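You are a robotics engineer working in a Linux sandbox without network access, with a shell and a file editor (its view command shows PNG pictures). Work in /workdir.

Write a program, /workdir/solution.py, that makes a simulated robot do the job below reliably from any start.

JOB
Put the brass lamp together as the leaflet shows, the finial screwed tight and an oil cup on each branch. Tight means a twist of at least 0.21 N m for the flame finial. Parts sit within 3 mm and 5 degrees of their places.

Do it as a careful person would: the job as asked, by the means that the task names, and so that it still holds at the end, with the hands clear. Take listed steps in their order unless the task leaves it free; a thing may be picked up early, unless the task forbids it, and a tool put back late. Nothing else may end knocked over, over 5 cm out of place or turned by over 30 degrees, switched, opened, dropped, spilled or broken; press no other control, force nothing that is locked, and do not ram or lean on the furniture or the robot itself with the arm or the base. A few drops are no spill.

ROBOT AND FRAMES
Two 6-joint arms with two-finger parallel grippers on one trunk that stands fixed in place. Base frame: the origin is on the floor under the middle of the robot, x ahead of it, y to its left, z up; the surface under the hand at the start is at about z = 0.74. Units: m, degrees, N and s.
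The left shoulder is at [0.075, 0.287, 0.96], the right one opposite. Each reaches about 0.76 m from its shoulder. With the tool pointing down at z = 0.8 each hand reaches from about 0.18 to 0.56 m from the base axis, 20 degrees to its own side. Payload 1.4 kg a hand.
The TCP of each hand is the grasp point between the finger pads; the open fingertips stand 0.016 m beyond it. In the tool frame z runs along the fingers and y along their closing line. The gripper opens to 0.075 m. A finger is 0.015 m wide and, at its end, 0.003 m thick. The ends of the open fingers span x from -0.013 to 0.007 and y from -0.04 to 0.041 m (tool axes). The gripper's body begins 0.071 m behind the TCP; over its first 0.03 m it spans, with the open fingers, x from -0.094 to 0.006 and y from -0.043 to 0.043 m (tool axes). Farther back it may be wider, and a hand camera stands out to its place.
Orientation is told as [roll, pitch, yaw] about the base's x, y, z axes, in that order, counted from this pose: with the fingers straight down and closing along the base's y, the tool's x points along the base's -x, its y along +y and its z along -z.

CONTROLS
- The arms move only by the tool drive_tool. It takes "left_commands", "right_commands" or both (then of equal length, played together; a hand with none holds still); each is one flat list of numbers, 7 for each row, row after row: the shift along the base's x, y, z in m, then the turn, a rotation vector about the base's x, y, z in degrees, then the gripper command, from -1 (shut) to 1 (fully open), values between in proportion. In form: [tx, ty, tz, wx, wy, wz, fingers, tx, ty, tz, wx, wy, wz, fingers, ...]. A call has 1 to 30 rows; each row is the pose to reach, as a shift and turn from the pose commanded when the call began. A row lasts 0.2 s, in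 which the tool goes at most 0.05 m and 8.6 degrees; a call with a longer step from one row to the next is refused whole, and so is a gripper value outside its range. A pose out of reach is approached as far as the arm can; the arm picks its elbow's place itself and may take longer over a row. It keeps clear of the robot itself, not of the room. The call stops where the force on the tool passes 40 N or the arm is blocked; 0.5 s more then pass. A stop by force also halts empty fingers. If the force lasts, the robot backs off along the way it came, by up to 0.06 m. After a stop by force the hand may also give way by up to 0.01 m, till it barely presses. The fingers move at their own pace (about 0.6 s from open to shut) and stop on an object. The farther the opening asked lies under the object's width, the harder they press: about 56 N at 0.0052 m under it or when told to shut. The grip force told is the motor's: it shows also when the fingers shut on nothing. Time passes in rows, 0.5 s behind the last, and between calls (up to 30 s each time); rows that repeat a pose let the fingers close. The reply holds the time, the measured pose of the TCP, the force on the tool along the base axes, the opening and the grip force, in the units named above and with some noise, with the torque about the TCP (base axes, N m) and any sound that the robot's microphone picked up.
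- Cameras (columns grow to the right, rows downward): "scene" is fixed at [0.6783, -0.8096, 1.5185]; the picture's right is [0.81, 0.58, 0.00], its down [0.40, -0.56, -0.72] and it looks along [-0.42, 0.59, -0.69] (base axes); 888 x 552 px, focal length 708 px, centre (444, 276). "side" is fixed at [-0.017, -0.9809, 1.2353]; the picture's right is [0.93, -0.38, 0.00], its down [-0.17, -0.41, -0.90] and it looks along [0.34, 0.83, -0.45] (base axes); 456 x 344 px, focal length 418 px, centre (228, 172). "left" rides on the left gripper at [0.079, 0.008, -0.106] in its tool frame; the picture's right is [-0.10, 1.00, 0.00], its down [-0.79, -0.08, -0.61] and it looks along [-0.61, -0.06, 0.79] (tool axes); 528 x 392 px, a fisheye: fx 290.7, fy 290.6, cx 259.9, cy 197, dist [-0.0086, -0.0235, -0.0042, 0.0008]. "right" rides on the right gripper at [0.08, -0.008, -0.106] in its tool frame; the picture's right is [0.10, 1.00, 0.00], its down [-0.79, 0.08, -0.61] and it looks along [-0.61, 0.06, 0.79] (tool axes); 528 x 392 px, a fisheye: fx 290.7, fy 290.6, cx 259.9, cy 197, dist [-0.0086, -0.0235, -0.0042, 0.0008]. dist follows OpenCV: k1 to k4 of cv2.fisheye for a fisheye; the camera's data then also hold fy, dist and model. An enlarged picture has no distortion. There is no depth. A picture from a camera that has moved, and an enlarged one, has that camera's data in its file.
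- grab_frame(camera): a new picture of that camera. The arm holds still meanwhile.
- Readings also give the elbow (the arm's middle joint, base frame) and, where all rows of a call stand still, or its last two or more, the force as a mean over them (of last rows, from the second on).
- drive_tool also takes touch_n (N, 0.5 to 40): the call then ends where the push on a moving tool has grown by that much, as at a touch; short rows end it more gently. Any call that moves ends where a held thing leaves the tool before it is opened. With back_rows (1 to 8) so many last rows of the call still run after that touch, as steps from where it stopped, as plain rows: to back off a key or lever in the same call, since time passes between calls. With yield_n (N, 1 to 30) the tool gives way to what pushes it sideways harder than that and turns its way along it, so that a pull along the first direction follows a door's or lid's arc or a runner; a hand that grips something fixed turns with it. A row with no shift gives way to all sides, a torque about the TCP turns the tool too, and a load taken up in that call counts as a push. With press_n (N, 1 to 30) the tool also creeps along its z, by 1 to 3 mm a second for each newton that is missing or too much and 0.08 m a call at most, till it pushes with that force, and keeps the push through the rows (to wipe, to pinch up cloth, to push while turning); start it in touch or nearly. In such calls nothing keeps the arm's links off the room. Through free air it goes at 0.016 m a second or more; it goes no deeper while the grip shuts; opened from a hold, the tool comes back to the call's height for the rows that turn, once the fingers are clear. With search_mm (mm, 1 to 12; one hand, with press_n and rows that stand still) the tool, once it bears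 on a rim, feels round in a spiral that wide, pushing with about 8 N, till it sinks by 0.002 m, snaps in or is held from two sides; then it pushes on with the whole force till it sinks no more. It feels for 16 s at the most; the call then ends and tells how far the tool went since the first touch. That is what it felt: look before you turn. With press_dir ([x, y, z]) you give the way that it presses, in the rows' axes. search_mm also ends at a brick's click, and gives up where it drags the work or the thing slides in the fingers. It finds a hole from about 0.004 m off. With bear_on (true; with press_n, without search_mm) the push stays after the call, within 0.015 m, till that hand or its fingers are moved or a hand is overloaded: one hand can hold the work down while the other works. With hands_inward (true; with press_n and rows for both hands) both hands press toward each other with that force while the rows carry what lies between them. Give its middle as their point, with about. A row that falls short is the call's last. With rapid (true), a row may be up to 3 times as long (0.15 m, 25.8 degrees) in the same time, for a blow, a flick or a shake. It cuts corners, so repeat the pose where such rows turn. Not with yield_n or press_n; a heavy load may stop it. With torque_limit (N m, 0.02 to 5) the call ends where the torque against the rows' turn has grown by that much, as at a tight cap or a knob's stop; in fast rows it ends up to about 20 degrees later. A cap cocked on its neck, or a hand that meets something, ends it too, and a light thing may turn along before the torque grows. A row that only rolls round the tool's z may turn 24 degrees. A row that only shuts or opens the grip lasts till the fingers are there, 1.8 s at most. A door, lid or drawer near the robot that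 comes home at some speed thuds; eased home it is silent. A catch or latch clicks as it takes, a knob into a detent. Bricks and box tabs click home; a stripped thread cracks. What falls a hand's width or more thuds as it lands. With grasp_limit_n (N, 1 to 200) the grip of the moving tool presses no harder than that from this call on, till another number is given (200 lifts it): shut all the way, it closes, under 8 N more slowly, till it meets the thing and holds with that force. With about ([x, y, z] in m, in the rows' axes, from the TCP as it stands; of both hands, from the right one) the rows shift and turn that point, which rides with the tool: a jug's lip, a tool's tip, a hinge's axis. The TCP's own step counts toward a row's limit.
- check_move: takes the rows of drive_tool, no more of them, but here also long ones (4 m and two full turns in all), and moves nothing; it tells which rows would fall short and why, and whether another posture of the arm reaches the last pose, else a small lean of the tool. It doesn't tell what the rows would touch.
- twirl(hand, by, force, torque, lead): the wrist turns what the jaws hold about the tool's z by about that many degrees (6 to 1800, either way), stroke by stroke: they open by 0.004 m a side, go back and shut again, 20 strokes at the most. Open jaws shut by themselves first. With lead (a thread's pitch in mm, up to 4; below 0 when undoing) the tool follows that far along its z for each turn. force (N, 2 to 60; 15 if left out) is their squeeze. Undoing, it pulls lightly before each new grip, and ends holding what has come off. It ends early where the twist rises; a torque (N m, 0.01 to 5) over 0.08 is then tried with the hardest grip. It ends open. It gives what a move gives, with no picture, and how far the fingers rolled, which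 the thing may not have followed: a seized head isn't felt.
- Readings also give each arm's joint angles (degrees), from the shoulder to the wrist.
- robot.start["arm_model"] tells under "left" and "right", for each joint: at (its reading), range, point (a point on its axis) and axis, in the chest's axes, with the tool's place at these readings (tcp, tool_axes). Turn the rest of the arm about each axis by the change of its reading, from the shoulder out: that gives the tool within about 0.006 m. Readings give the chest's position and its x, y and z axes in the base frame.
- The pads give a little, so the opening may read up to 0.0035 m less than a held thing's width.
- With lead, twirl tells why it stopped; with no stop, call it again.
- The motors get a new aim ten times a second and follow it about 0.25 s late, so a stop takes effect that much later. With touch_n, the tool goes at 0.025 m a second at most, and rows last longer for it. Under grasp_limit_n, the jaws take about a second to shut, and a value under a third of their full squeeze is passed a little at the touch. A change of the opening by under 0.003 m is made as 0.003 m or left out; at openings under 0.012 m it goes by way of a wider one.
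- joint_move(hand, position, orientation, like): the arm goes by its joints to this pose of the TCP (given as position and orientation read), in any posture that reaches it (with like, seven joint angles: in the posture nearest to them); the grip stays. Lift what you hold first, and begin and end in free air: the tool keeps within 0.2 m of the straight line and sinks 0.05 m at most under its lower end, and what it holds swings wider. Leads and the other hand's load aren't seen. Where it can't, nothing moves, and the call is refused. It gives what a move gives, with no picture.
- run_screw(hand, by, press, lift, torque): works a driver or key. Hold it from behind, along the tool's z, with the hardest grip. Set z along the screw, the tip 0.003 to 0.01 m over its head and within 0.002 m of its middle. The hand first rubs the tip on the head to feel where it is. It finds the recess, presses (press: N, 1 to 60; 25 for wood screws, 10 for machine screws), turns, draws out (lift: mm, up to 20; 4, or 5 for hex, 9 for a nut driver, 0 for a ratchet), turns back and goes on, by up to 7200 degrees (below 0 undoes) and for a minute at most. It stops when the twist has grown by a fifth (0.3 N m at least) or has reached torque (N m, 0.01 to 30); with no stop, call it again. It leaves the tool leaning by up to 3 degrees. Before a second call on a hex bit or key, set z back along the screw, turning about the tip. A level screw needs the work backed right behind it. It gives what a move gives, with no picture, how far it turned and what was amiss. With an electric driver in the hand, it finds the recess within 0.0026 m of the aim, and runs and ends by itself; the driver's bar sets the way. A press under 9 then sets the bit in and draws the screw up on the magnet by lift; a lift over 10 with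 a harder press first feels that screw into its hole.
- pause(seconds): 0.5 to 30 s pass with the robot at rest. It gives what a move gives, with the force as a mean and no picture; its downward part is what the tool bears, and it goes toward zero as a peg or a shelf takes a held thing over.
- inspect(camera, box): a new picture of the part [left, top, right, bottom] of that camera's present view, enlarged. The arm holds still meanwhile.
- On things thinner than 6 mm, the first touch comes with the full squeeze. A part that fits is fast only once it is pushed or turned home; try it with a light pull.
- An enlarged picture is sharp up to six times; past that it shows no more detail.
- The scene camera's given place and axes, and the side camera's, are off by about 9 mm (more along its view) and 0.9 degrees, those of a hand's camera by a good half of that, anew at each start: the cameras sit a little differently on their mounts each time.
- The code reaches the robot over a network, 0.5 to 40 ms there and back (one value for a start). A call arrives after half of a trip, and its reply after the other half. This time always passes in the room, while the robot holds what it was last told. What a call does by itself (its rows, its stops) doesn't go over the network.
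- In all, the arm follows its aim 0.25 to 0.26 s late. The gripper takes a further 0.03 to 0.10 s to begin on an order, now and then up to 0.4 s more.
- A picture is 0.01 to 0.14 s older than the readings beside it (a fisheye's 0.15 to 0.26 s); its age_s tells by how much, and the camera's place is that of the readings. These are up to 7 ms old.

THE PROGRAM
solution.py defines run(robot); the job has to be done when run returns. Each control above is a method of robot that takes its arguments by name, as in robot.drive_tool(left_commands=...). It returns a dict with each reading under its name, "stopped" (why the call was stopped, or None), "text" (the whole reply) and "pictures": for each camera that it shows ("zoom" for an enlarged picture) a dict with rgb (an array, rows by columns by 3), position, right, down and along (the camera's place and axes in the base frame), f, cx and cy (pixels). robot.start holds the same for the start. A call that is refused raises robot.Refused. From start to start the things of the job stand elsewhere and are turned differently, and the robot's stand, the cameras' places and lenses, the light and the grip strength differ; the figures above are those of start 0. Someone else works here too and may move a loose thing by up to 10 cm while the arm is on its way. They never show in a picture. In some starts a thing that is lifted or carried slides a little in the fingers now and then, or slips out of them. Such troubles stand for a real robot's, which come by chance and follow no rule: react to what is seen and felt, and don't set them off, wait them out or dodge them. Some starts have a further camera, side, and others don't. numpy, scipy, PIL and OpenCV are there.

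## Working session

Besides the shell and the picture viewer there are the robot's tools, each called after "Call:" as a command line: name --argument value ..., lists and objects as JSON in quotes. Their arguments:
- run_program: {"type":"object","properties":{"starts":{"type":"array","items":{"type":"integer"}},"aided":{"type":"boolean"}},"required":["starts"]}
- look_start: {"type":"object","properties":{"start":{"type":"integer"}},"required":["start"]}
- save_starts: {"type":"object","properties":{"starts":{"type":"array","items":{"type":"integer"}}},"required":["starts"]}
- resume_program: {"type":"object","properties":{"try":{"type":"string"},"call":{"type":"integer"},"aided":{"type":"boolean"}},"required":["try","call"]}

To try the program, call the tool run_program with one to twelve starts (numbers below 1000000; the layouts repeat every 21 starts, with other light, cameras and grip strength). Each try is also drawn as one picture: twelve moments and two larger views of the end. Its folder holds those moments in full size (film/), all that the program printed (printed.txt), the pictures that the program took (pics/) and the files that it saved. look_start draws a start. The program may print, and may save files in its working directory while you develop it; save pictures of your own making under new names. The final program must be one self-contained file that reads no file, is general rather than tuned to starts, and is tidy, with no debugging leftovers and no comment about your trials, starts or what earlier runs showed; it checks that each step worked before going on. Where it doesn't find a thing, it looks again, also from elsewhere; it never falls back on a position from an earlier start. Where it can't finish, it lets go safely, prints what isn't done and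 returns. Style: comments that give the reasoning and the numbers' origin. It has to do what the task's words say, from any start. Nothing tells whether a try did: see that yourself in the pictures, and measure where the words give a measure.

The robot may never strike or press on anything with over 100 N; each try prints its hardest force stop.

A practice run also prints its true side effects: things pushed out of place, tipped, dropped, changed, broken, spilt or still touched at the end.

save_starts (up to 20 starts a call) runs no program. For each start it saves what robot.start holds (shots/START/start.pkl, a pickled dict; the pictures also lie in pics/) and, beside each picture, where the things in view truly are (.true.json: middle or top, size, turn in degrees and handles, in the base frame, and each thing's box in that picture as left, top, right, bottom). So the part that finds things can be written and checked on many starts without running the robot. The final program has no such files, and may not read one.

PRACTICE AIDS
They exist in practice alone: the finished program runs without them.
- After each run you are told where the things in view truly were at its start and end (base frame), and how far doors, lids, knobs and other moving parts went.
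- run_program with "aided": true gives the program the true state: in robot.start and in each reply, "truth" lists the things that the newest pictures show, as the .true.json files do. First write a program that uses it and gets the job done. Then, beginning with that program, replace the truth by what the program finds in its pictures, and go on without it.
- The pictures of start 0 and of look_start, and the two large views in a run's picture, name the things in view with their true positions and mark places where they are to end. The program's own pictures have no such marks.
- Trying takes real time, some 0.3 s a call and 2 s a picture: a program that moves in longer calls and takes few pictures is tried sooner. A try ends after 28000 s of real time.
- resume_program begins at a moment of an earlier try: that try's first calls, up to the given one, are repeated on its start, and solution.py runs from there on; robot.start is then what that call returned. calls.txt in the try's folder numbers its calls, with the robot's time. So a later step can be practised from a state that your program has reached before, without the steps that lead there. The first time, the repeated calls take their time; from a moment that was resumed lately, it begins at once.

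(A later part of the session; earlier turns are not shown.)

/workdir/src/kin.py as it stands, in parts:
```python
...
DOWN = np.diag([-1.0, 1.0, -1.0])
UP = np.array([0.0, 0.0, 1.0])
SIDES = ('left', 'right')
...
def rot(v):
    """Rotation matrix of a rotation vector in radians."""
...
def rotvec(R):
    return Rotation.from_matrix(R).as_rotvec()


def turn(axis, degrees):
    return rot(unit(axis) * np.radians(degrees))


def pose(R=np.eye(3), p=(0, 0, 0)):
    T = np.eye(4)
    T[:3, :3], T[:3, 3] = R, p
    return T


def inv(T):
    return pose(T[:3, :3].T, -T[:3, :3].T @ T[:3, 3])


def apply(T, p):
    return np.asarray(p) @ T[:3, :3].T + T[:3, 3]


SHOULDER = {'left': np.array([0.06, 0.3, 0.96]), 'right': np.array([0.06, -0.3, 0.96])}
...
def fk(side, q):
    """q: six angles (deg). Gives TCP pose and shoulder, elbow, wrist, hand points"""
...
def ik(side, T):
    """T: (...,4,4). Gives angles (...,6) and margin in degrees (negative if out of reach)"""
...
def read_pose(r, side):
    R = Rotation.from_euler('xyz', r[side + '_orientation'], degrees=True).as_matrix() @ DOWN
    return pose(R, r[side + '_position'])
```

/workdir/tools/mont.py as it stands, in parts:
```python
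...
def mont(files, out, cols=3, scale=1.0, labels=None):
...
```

View /workdir/v/a.png

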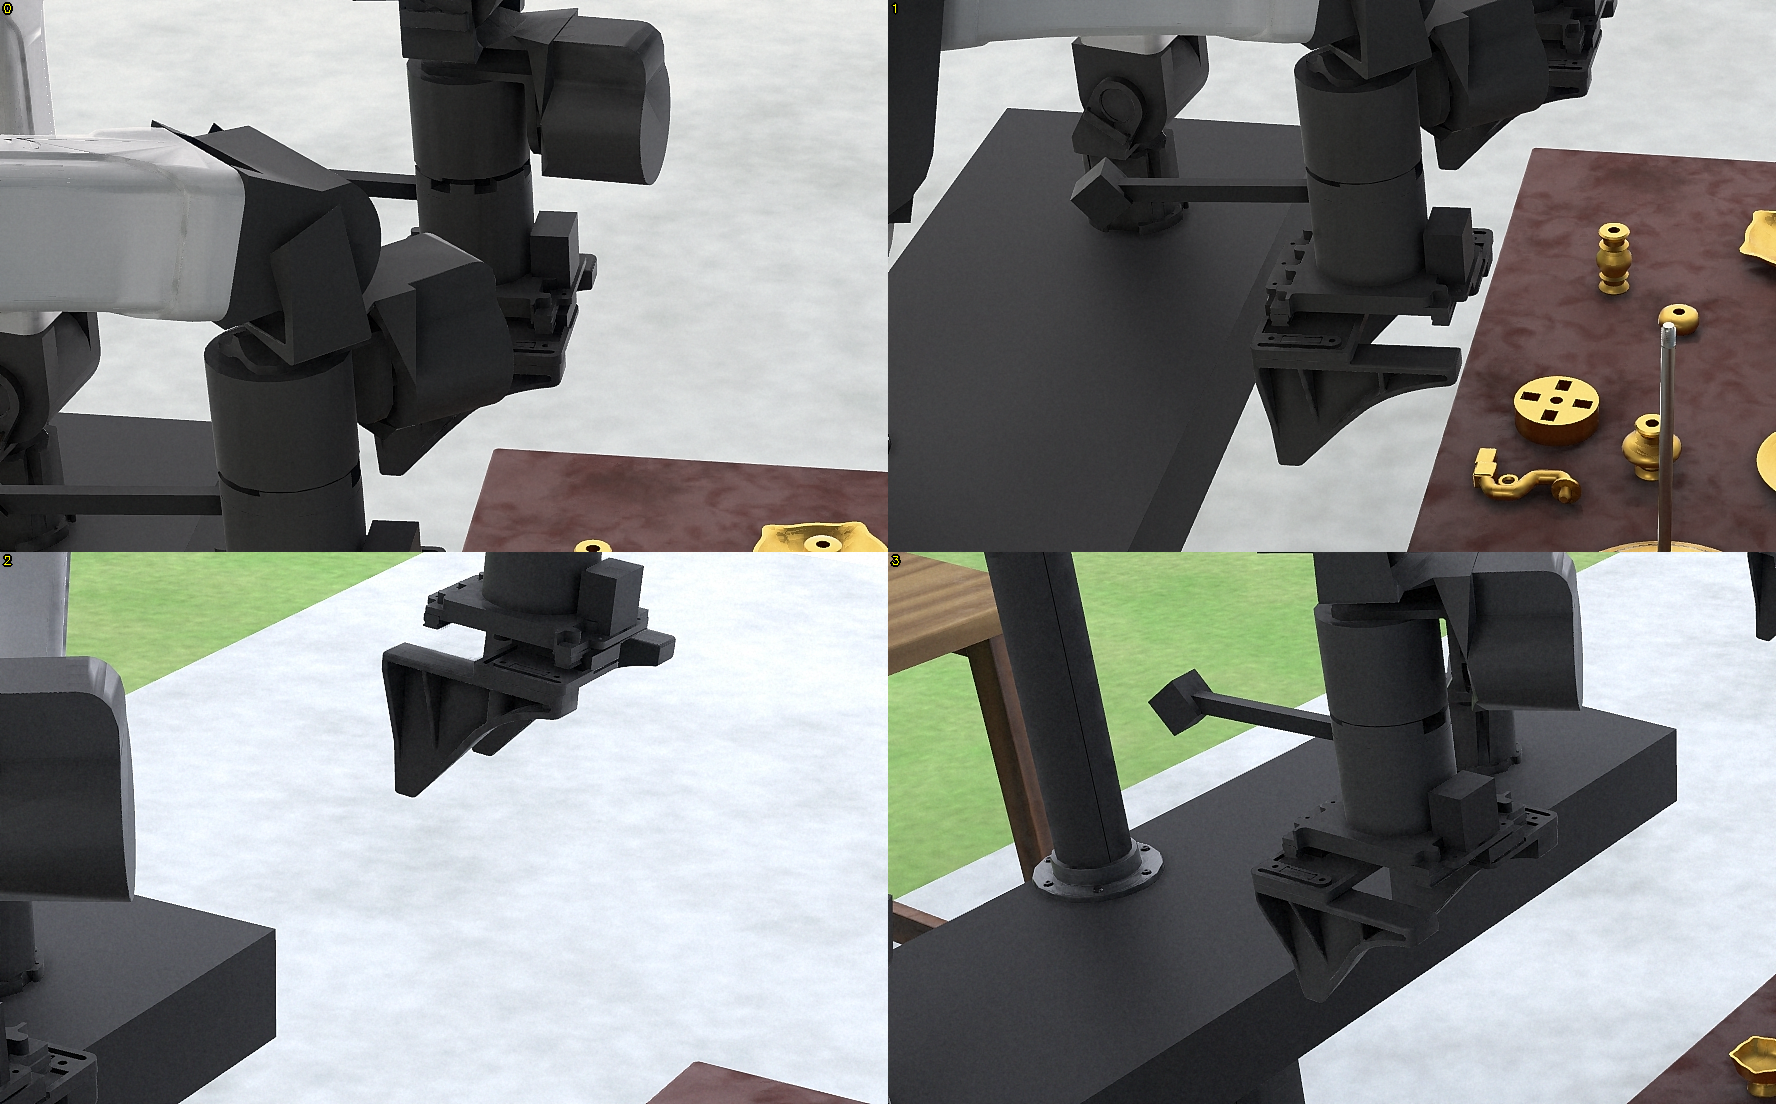

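View /workdir/v/c.png

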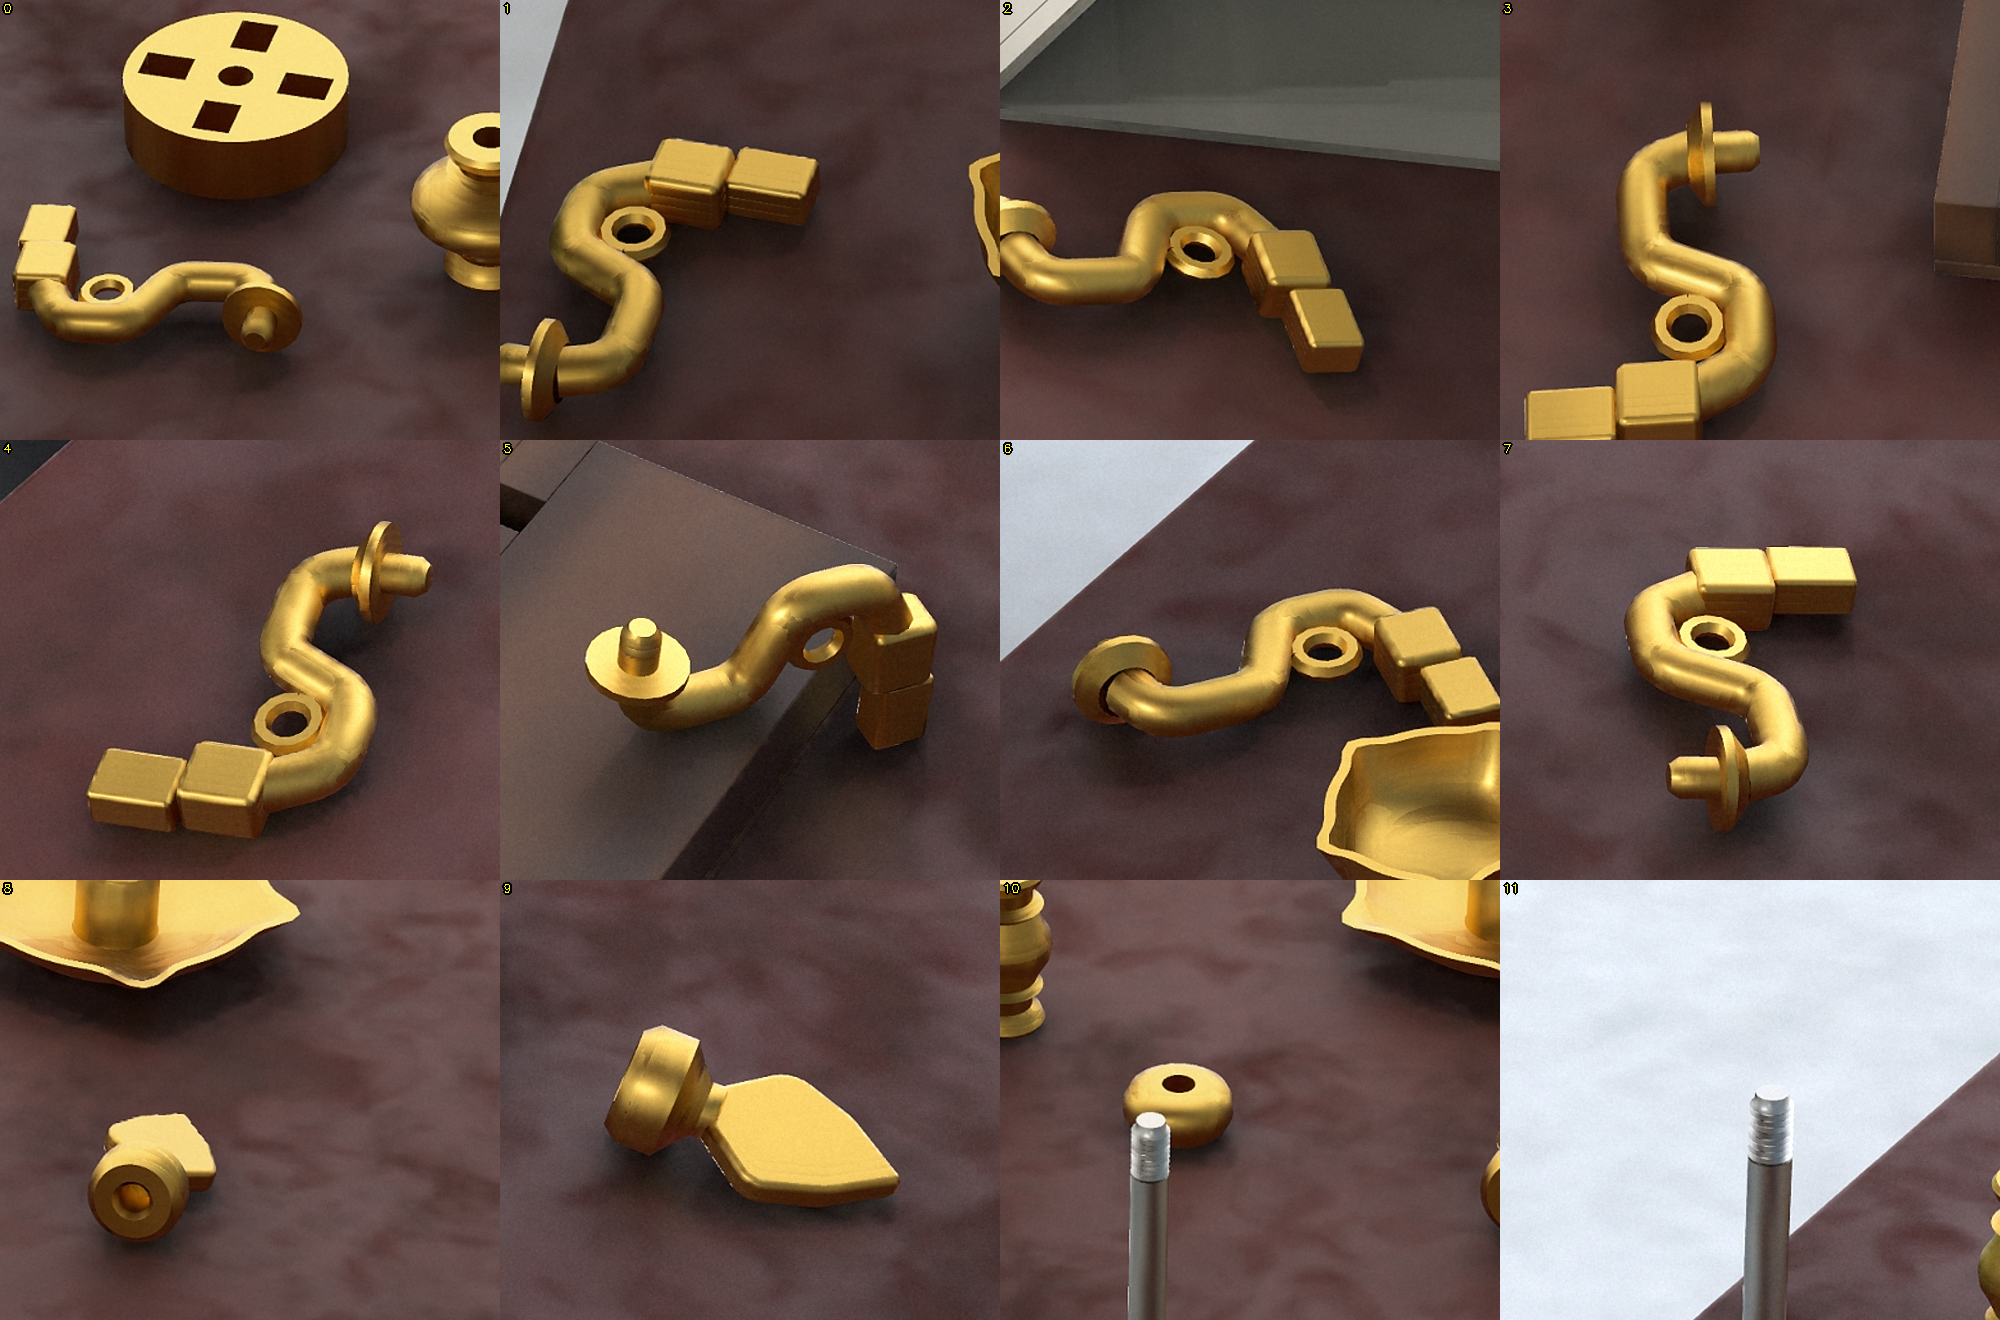

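```bash
cd /workdir; python3 - <<'E'
import pickle,sys,cv2
sys.path.insert(0,'tools'); from mont import mont
Z=pickle.load(open('runs/005_start7/zooms.pkl','rb'))+pickle.load(open('runs/005_start4/zooms.pkl','rb'))
g=lambda i:Z[i][3]['rgb'][:,:,::-1].copy()
mont([g(i) for i in (23,24,25,26,27,28,30,37,38,39,40,42)],'v/b.png',4,1.08)
E
```

```text
(no output)
```

View /workdir/v/b.png

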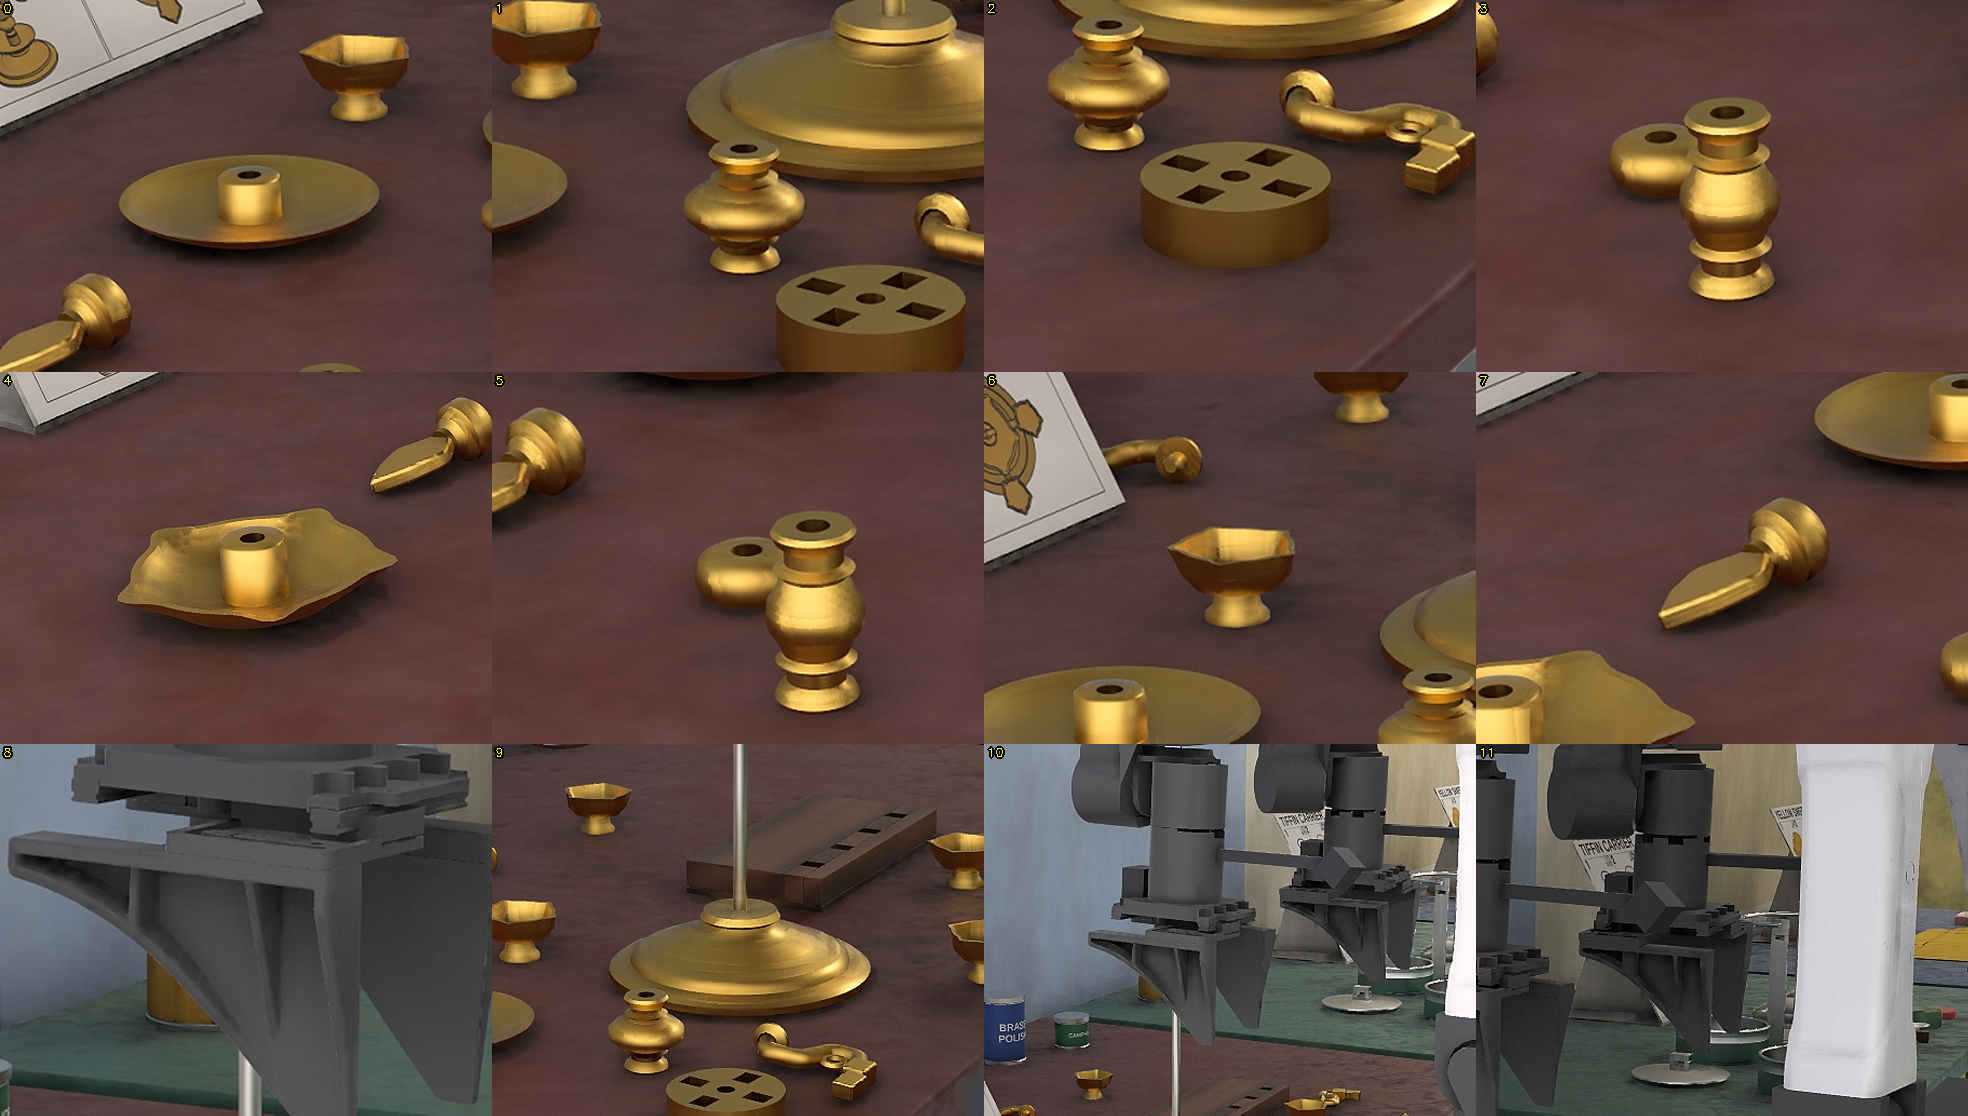

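```bash
cd /workdir; cat > src/view.py <<'E'
import cv2
from kin import *


class View:
    """One picture with its lens."""

    def __init__(self, pic):
        self.rgb = pic['rgb']
        self.h, self.w = self.rgb.shape[:2]
        U, _, Vt = np.linalg.svd(np.stack([pic['right'], pic['down'], pic['along']], 1))
        self.read = pose(U @ Vt, pic['position'])
        self.f, self.c = pic['f'], np.array([pic['cx'], pic['cy']])
        self.dist = pic.get('dist')
        if self.dist is None:
            self.c = self.c - 0.5

    def project(self, P):
        """Pixels of points given in the camera's axes."""
        if self.dist is None:
            return P[..., :2] / np.maximum(P[..., 2:], 1e-3) * self.f + self.c
        r = np.hypot(P[..., 0], P[..., 1]) + 1e-9
        a = np.minimum(np.arctan2(r, P[..., 2]), 1.45)
        k, b = self.dist, a * a
        return P[..., :2] * (self.f * a * (1 + b * (k[0] + b * (k[1] + b * (k[2] + b * k[3])))) / r)[..., None] + self.c

    def rays(self, px):
        m = (np.asarray(px, float) - self.c) / self.f
        if self.dist is not None:
            d = np.hypot(m[..., 0], m[..., 1]) + 1e-9
            a, k = d, self.dist
            for _ in range(8):
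                b = a * a
                a = np.minimum(d / (1 + b * (k[0] + b * (k[1] + b * (k[2] + b * k[3])))), 1.45)
            m = m * (np.tan(a) / d)[..., None]
        v = np.concatenate([m, np.ones_like(m[..., :1])], -1)
        return v / np.linalg.norm(v, axis=-1, keepdims=True)
E
cat > src/arm0.py <<'E'
from view import *

def tilted(az, tilt, roll=0.0):
    """tool leaning by tilt, fingers pointing toward azimuth az; roll 0: camera under"""
    return turn(UP, az) @ turn([0, 1, 0], -tilt) @ turn(UP, roll) @ DOWN

class Arm:
    def __init__(self, robot, side):
        self.robot, self.side = robot, side
        self.note(robot.start); self.cmd = self.T.copy(); self.grip = 1.0
        self.lens = View(robot.start['pictures'][side])
        self.mount = inv(self.T) @ self.lens.read
    def note(self, r):
        s = self.side; self.r = r
        self.T = read_pose(r, s); self.q = np.array(r[s + '_joint angles'])[[0, 1, 3, 4, 5, 6]]
        self.width = r[s + '_grip_width']; self.force = np.array(r[s + '_contact_force'])
    def play(self, poses, **kw):
        while poses:
            rows = []
            for T in poses[:30]:
                w = np.degrees(rotvec(T[:3, :3] @ self.cmd[:3, :3].T))
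                if np.linalg.norm(w) > 150 and rows: break
                rows.append([*(T[:3, 3] - self.cmd[:3, 3]), *w, self.grip])
            r = self.robot.drive_tool(**{self.side + '_commands': [float(v) for row in rows for v in row]}, **kw)
            self.note(r); self.cmd = poses[len(rows) - 1].copy(); poses = poses[len(rows):]
            if r['stopped']:
                self.cmd = self.T.copy(); break
        return r
    def line(self, T, speed=0.03, spin=6, hold=0, **kw):
        d = T[:3, 3] - self.cmd[:3, 3]; w = rotvec(T[:3, :3] @ self.cmd[:3, :3].T)
        n = int(max(np.linalg.norm(d) / speed, np.degrees(np.linalg.norm(w)) / spin)) + 1
        return self.play([pose(rot(w * k / n) @ self.cmd[:3, :3], self.cmd[:3, 3] + d * k / n) for k in range(1, n + 1)] + [T] * hold, **kw)
    def shift(self, d, **kw):
        return self.line(pose(self.cmd[:3, :3], self.cmd[:3, 3] + d), **kw)
    def swing(self, T, hold=1):
        q0, q1 = ik(self.side, self.cmd)[0], ik(self.side, T)[0]
        P = [fk(self.side, q0 + (q1 - q0) * t)[0] for t in np.linspace(0, 1, 21)]
        step = max(max(np.linalg.norm(a[:3, 3] - b[:3, 3]) / 0.04, np.degrees(np.linalg.norm(rotvec(a[:3, :3] @ b[:3, :3].T))) / 7.5) for a, b in zip(P, P[1:]))
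        n = int(step * 20) + 1
        return self.play([fk(self.side, q0 + (q1 - q0) * k / n)[0] for k in range(1, n + 1)] + [T] * hold)
    def set_grip(self, width, rows=1, **kw):
        self.grip = float(np.clip(width / 0.0375 - 1, -1, 1))
        return self.play([self.cmd] * rows, **kw)
    def zoom_box(self, X, radius):
        P = apply(inv(self.T @ self.mount), X); u = self.lens.project(P); h = radius / np.linalg.norm(P) * self.lens.f
        return [int(max(0, u[0] - h)), int(max(0, u[1] - h)), int(min(528, u[0] + h)), int(min(392, u[1] + h))]
E
cat > solution.py <<'E'
import sys; sys.path.insert(0,'/workdir/src')
from arm0 import *
import pickle
def run(robot):
    S=robot.start; tr=S['truth']; out=[]
    things=tr if isinstance(tr,list) else tr['things']
    A={s:Arm(robot,s) for s in SIDES}
    foot=np.array(things[0]['centre'])
    def snap(a,name,X,rad):
        r=robot.grab_frame(camera=a.side); f=r['pictures'][a.side]
        z=robot.inspect(camera=a.side,box=a.zoom_box(X,rad))['pictures']['zoom']
        out.append(dict(side=a.side,name=name,X=X,fish=f,zoom=z,q=a.q,T=a.T,cmd=a.cmd,width=a.width))
    for s,a in A.items():
        sg=1 if s=='left' else -1
        home=pose(tilted(sg*20,20),[0.3,sg*0.42,1.0]); a.swing(home)
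    for s,a in A.items():
        sg=1 if s=='left' else -1
        home=a.cmd.copy()
        for t in things:
            X=np.array(t['centre']); 
            if t['name']=='lamp foot': continue
            if (X[1]>foot[1])!=(s=='left') or np.linalg.norm((X-foot)[:2])<0.17: continue
            az0=np.degrees(np.arctan2(*(X-SHOULDER[s])[[1,0]]))
            for tilt,back,up in ((0,0.0,0.10),(25,0.03,0.07),(45,0.06,0.07)):
                h=np.array([np.cos(np.radians(az0)),np.sin(np.radians(az0)),0])
                T=pose(tilted(az0,tilt),X-back*h+up*UP)
                if ik(s,T)[1]<2: continue
                if np.linalg.norm(a.cmd[:2,3]-T[:2,3])>0.07:
                    T1=T.copy();T1[2,3]+=0.04
                    if ik(s,T1)[1]>0: a.swing(T1,0)
                a.swing(T,2); snap(a,t['name'],X,max(t['size'])*0.5+0.025)
        a.swing(home)
        for w in (0.075,0.05,0.03,0.012,0.0):
            a.set_grip(w,3); snap(a,'fingers',a.T[:3,3],0.06)
        a.set_grip(0.075)
    pickle.dump((things,out),open('hand.pkl','wb'))
E
```

```text
(no output)
```

Call:
run_program --starts '[3,7,16]' --aided true

```text
start 3: the program ran to its end; ended at 93 s after 135 calls; force stops 0; side effects: none; picture: runs/006_start3/film.png
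truly, at the start (base frame, m): lamp foot middle [0.388, -0.106, 0.849], turned -93.0 degrees; drip dish middle [0.544, 0.038, 0.75], turned 101.0 degrees; stout lamp stem middle [0.269, 0.068, 0.76], turned -4.0 degrees; branch ring middle [0.423, 0.243, 0.749], turned -14.0 degrees; slim lamp stem middle [0.562, 0.239, 0.765], turned -179.0 degrees; star oil bowl middle [0.378, 0.083, 0.753], turned 62.0 degrees; lamp bead middle [0.337, 0.239, 0.747], turned 76.0 degrees; lamp branch middle [0.537, -0.107, 0.748], turned 19.0 degrees; small oil cup middle [0.255, -0.103, 0.754], turned -10.0 degrees; lamp branch middle [0.425, -0.348, 0.767], turned 39.0 degrees; small oil cup middle [0.287, -0.303, 0.754], turned -62.0 degrees; lamp branch middle [0.515, -0.454, 0.748], turned 174.0 degrees; small oil cup middle [0.359, -0.522, 0.754], turned 75.0 degrees; lamp branch middle [0.299, -0.413, 0.748], turned -30.0 degrees; small oil cup middle [0.571, -0.264, 0.754], turned 66.0 degrees; flame finial middle [0.311, -0.229, 0.749], turned -97.0 degrees
truly, at the end (base frame, m): lamp foot middle [0.388, -0.106, 0.849], turned -93.0 degrees; drip dish middle [0.544, 0.038, 0.75], turned 101.0 degrees; stout lamp stem middle [0.269, 0.068, 0.76], turned -4.0 degrees; branch ring middle [0.423, 0.243, 0.749], turned -14.0 degrees; slim lamp stem middle [0.562, 0.239, 0.765], turned -179.0 degrees; star oil bowl middle [0.378, 0.083, 0.753], turned 62.0 degrees; lamp bead middle [0.337, 0.239, 0.747], turned 76.0 degrees; lamp branch middle [0.537, -0.107, 0.748], turned 19.0 degrees; small oil cup middle [0.255, -0.103, 0.754], turned -10.0 degrees; lamp branch middle [0.425, -0.348, 0.767], turned 39.0 degrees; small oil cup middle [0.287, -0.303, 0.754], turned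 -62.0 degrees; lamp branch middle [0.515, -0.454, 0.748], turned 174.0 degrees; small oil cup middle [0.359, -0.522, 0.754], turned 75.0 degrees; lamp branch middle [0.299, -0.413, 0.748], turned -30.0 degrees; small oil cup middle [0.571, -0.264, 0.754], turned 66.0 degrees; flame finial middle [0.311, -0.229, 0.749], turned -97.0 degrees

start 7: the program ran to its end; ended at 87 s after 122 calls; force stops 0; side effects: none; picture: runs/006_start7/film.png
truly, at the start (base frame, m): lamp foot middle [0.451, 0.046, 0.849], turned -90.0 degrees; drip dish middle [0.547, 0.211, 0.75], turned 8.0 degrees; stout lamp stem middle [0.428, 0.201, 0.76], turned -97.0 degrees; branch ring middle [0.357, 0.25, 0.749], turned -97.0 degrees; slim lamp stem middle [0.375, 0.427, 0.765], turned 56.0 degrees; star oil bowl middle [0.513, 0.491, 0.753], turned 155.0 degrees; lamp bead middle [0.429, 0.378, 0.747], turned -85.0 degrees; lamp branch middle [0.348, 0.174, 0.748], turned -3.0 degrees; small oil cup middle [0.582, 0.074, 0.754], turned 126.0 degrees; lamp branch middle [0.317, -0.197, 0.748], turned -96.0 degrees; small oil cup middle [0.403, -0.185, 0.754], turned -36.0 degrees; lamp branch middle [0.725, -0.071, 0.748], turned -168.0 degrees; small oil cup middle [0.322, -0.015, 0.754], turned 161.0 degrees; lamp branch middle [0.407, -0.289, 0.748], turned 101.0 degrees; small oil cup middle [0.681, -0.191, 0.754], turned 90.0 degrees; flame finial middle [0.531, 0.363, 0.749], turned 166.0 degrees
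truly, at the end (base frame, m): lamp foot middle [0.451, 0.046, 0.849], turned -90.0 degrees; drip dish middle [0.492, 0.262, 0.75], turned 9.0 degrees; stout lamp stem middle [0.428, 0.201, 0.76], turned -97.0 degrees; branch ring middle [0.357, 0.25, 0.749], turned -97.0 degrees; slim lamp stem middle [0.375, 0.427, 0.765], turned 56.0 degrees; star oil bowl middle [0.513, 0.491, 0.753], turned 155.0 degrees; lamp bead middle [0.429, 0.378, 0.747], turned -85.0 degrees; lamp branch middle [0.348, 0.174, 0.748], turned -3.0 degrees; small oil cup middle [0.582, 0.074, 0.754], turned 126.0 degrees; lamp branch middle [0.317, -0.197, 0.748], turned -96.0 degrees; small oil cup middle [0.403, -0.185, 0.754], turned -36.0 degrees; lamp branch middle [0.725, -0.071, 0.748], turned -168.0 degrees; small oil cup middle [0.322, -0.015, 0.754], turned 161.0 degrees; lamp branch middle [0.407, -0.289, 0.748], turned 101.0 degrees; small oil cup middle [0.681, -0.191, 0.754], turned 90.0 degrees; flame finial middle [0.531, 0.363, 0.749], turned 166.0 degrees

start 16: the program ran to its end; ended at 93 s after 131 calls; force stops 0; side effects: none; picture: runs/006_start16/film.png
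truly, at the start (base frame, m): lamp foot middle [0.45, -0.11, 0.849], turned -90.0 degrees; drip dish middle [0.578, 0.047, 0.75], turned -93.0 degrees; stout lamp stem middle [0.593, -0.14, 0.76], turned -1.0 degrees; branch ring middle [0.353, 0.089, 0.749], turned -61.0 degrees; slim lamp stem middle [0.664, -0.098, 0.765], turned 171.0 degrees; star oil bowl middle [0.617, 0.224, 0.753], turned 120.0 degrees; lamp bead middle [0.518, 0.186, 0.747], turned 109.0 degrees; lamp branch middle [0.638, -0.332, 0.748], turned 86.0 degrees; small oil cup middle [0.407, -0.226, 0.754], turned -2.0 degrees; lamp branch middle [0.457, -0.575, 0.748], turned -159.0 degrees; small oil cup middle [0.332, -0.402, 0.754], turned -65.0 degrees; lamp branch middle [0.385, -0.294, 0.748], turned -23.0 degrees; small oil cup middle [0.325, -0.067, 0.754], turned 158.0 degrees; lamp branch middle [0.505, -0.481, 0.748], turned 155.0 degrees; small oil cup middle [0.432, -0.47, 0.754], turned -13.0 degrees; flame finial middle [0.393, 0.211, 0.749], turned 80.0 degrees
truly, at the end (base frame, m): lamp foot middle [0.45, -0.11, 0.849], turned -90.0 degrees; drip dish middle [0.578, 0.047, 0.75], turned -93.0 degrees; stout lamp stem middle [0.593, -0.14, 0.76], turned -1.0 degrees; branch ring middle [0.353, 0.089, 0.749], turned -61.0 degrees; slim lamp stem middle [0.664, -0.098, 0.765], turned 171.0 degrees; star oil bowl middle [0.617, 0.224, 0.753], turned 120.0 degrees; lamp bead middle [0.518, 0.186, 0.747], turned 109.0 degrees; lamp branch middle [0.638, -0.332, 0.748], turned 86.0 degrees; small oil cup middle [0.407, -0.226, 0.754], turned -2.0 degrees; lamp branch middle [0.457, -0.575, 0.748], turned -159.0 degrees; small oil cup middle [0.332, -0.402, 0.754], turned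 -65.0 degrees; lamp branch middle [0.385, -0.294, 0.748], turned -23.0 degrees; small oil cup middle [0.325, -0.067, 0.754], turned 158.0 degrees; lamp branch middle [0.505, -0.481, 0.748], turned 155.0 degrees; small oil cup middle [0.432, -0.47, 0.754], turned -13.0 degrees; flame finial middle [0.393, 0.211, 0.749], turned 80.0 degrees
```

```bash
cd /workdir; python3 - <<'E'
import pickle,sys,cv2,numpy as np
sys.path.insert(0,'tools'); from mont import mont
th,O=pickle.load(open('runs/006_start3/hand.pkl','rb'))
print([(i,o['name'].split()[-1]) for i,o in enumerate(O)])
print(np.round([ (o['T'][:3,3]-o['cmd'][:3,3])*1000 for o in O[:16]],1).tolist())
f=lambda i:O[i]['fish']['rgb'][:,:,::-1].copy(); z=lambda i:cv2.resize(O[i]['zoom']['rgb'][:,:,::-1],(392,392),interpolation=cv2.INTER_AREA)
fi=[i for i,o in enumerate(O) if o['name']=='fingers']
ims=[np.hstack([f(i),z(i)]) for i in (0,2,fi[0],fi[2],fi[4],fi[4]+4)]
mont(ims,'v/a.png',2,1)
E
```

```text
[(0, 'dish'), (1, 'dish'), (2, 'stem'), (3, 'stem'), (4, 'stem'), (5, 'ring'), (6, 'ring'), (7, 'ring'), (8, 'stem'), (9, 'stem'), (10, 'bowl'), (11, 'bowl'), (12, 'bowl'), (13, 'bead'), (14, 'bead'), (15, 'fingers'), (16, 'fingers'), (17, 'fingers'), (18, 'fingers'), (19, 'fingers'), (20, 'branch'), (21, 'branch'), (22, 'branch'), (23, 'cup'), (24, 'cup'), (25, 'branch'), (26, 'branch'), (27, 'cup'), (28, 'cup'), (29, 'cup'), (30, 'branch'), (31, 'branch'), (32, 'cup'), (33, 'cup'), (34, 'fingers'), (35, 'fingers'), (36, 'fingers'), (37, 'fingers'), (38, 'fingers')]
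[[1.1, 0.0, 5.4], [0.2, 2.0, -1.8], [0.2, 0.0, 0.9], [-0.4, -0.6, -0.1], [8.6, -9.9, 1.3], [9.6, -8.2, 2.0], [9.5, -9.2, -0.9], [9.2, -9.9, -0.5], [8.9, -9.4, 5.0], [9.3, -8.8, -0.5], [11.0, -8.0, 4.3], [11.1, -8.6, -0.5], [9.2, -9.5, 0.1], [8.7, -8.7, 3.2], [9.8, -9.3, 1.7], [9.3, -8.9, -1.7]]
```

View /workdir/v/a.png

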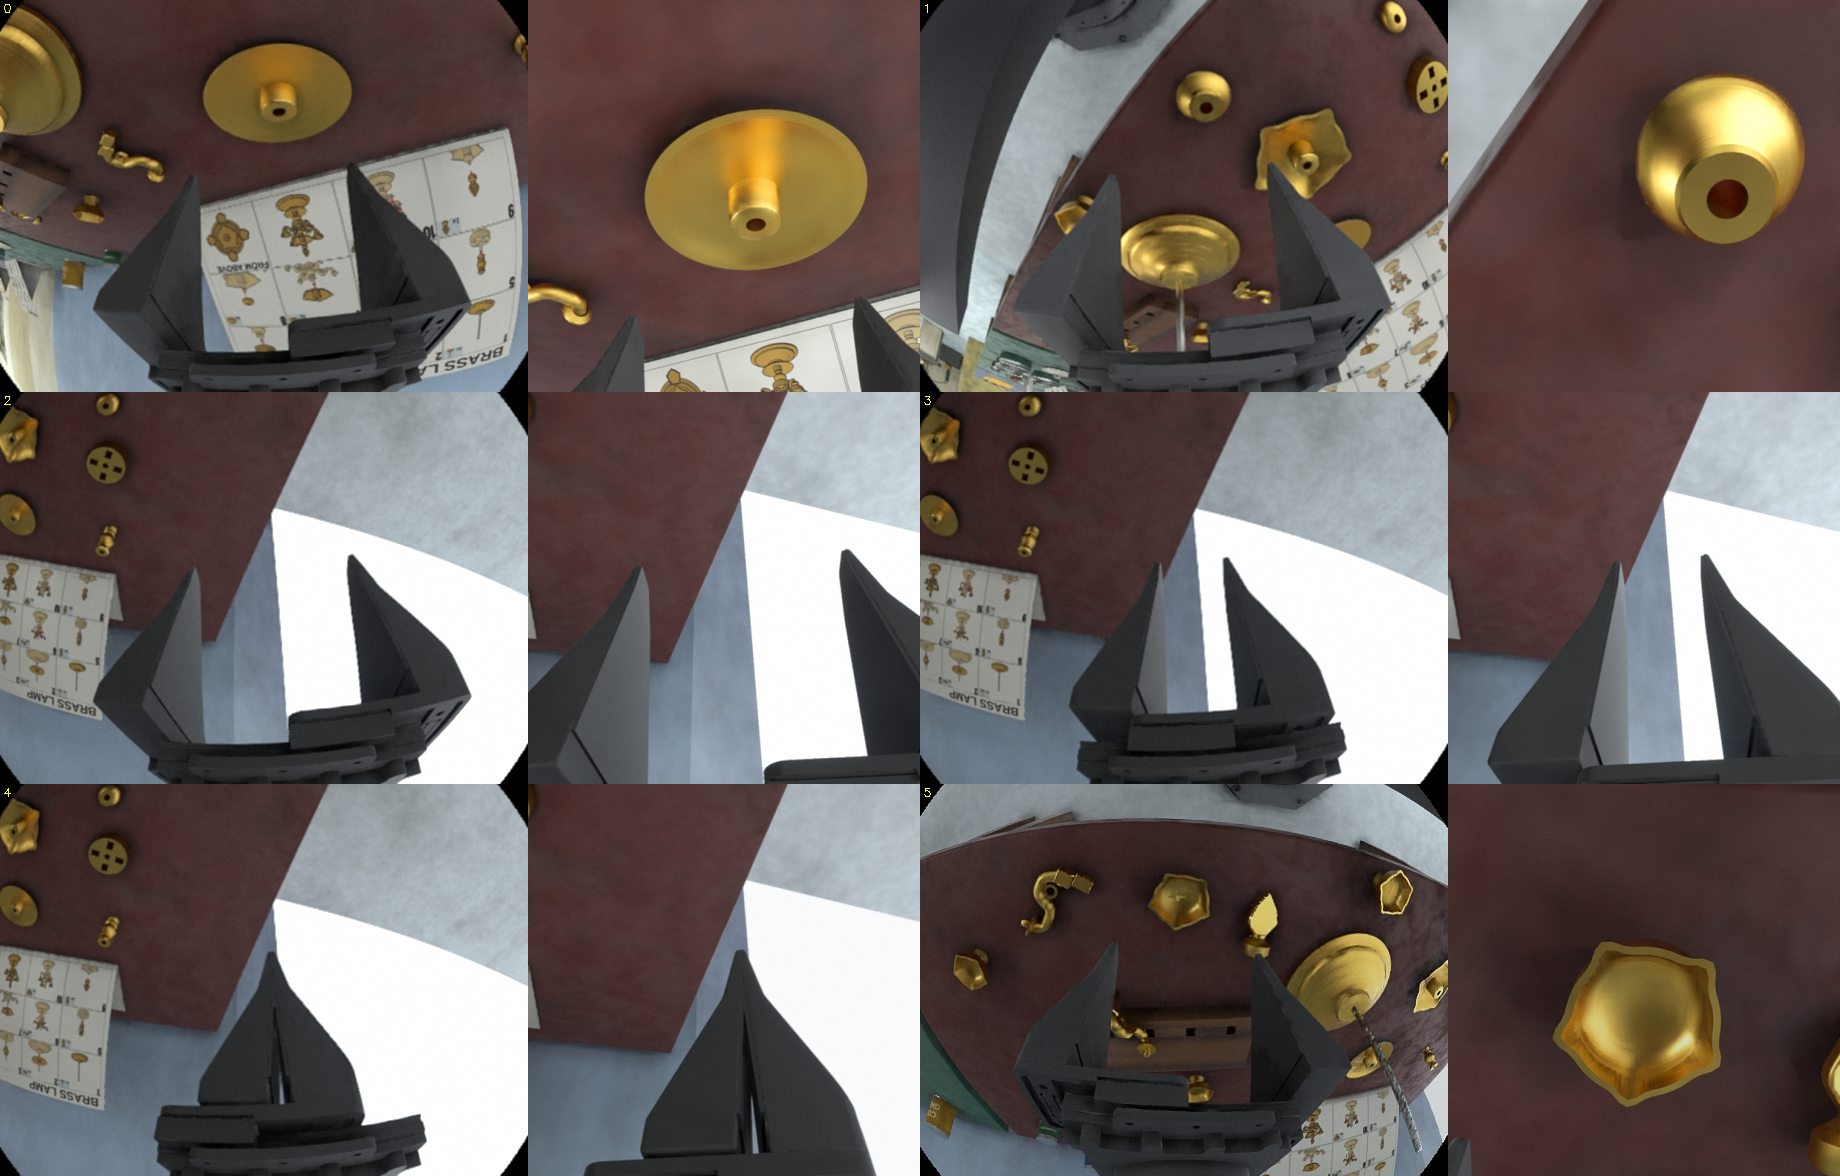

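```bash
cd /workdir
cat > tools/rect.py <<'E'
import sys; sys.path.insert(0,'/workdir/src')
from view import *
def rect(pic,o,u,v,ur,vr,s=8,T=None):
    V=View(pic); T=V.read if T is None else T
    U,W=np.meshgrid(np.arange(ur[0],ur[1],1/s),np.arange(vr[1],vr[0],-1/s))
    P=np.array(o)+U[...,None]*np.array(u)*1e-3+W[...,None]*np.array(v)*1e-3
    px=V.project(apply(inv(T),P)).astype(np.float32)
    im=cv2.remap(V.rgb[:,:,::-1],px[...,0],px[...,1],cv2.INTER_CUBIC)
    ov=im.copy()
    for a in range(int(np.ceil(ur[0]/5))*5,ur[1],5):
        x=int((a-ur[0])*s); cv2.line(ov,(x,0),(x,im.shape[0]),(255,255,255) if a%10==0 else (255,200,0),1)
    for a in range(int(np.ceil(vr[0]/5))*5,vr[1],5):
        y=int((vr[1]-a)*s); cv2.line(ov,(0,y),(im.shape[1],y),(255,255,255) if a%10==0 else (255,200,0),1)
    im=cv2.addWeighted(im,0.7,ov,0.3,0)
    for a in range(int(np.ceil(ur[0]/10))*10,ur[1],10): cv2.putText(im,str(a),(int((a-ur[0])*s)-8,im.shape[0]-4),0,0.4,(255,255,255),1)
    for a in range(int(np.ceil(vr[0]/10))*10,vr[1],10): cv2.putText(im,str(a),(2,int((vr[1]-a)*s)+4),0,0.4,(255,255,255),1)
    return im
E
python3 - <<'E'
import pickle,sys
sys.path.insert(0,'tools'); from mont import mont; from rect import *
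Z=pickle.load(open('runs/005_start7/zooms.pkl','rb'))+pickle.load(open('runs/005_start4/zooms.pkl','rb'))
def recenter(pic,c,px):
    V=View(pic); d=V.read[:3,:3]@V.rays(px); t=(c[2]-V.read[2,3])/d[2]; return V.read[:3,3]+t*d
ims=[]
# branch 51 yaw 111 ; finial 59 yaw 95
for i,yaw,px in ((51,111,(455,290)),(57,-59,(430,300))):
    o=recenter(Z[i][3],Z[i][2],px); u=turn(UP,yaw)[:,0]; v=np.cross(UP,u)
    ims.append(rect(Z[i][3],o,u,v,(-50,50),(-35,35),9))
i=59;o=recenter(Z[i][3],Z[i][2],(445,290)); u=turn(UP,95)[:,0]; v=np.cross(UP,u); ims.append(rect(Z[i][3],o,v,-u,(-50,50),(-35,35),9))
i=47;o=recenter(Z[i][3],np.array(Z[i][2])+[0,0,.009],(444,276)); u=turn(UP,115)[:,0]; v=np.cross(UP,u); ims.append(rect(Z[i][3],o,u,v,(-50,50),(-35,35),9))
mont(ims,'v/a.png',2,1)
E
```

```text
(no output)
```

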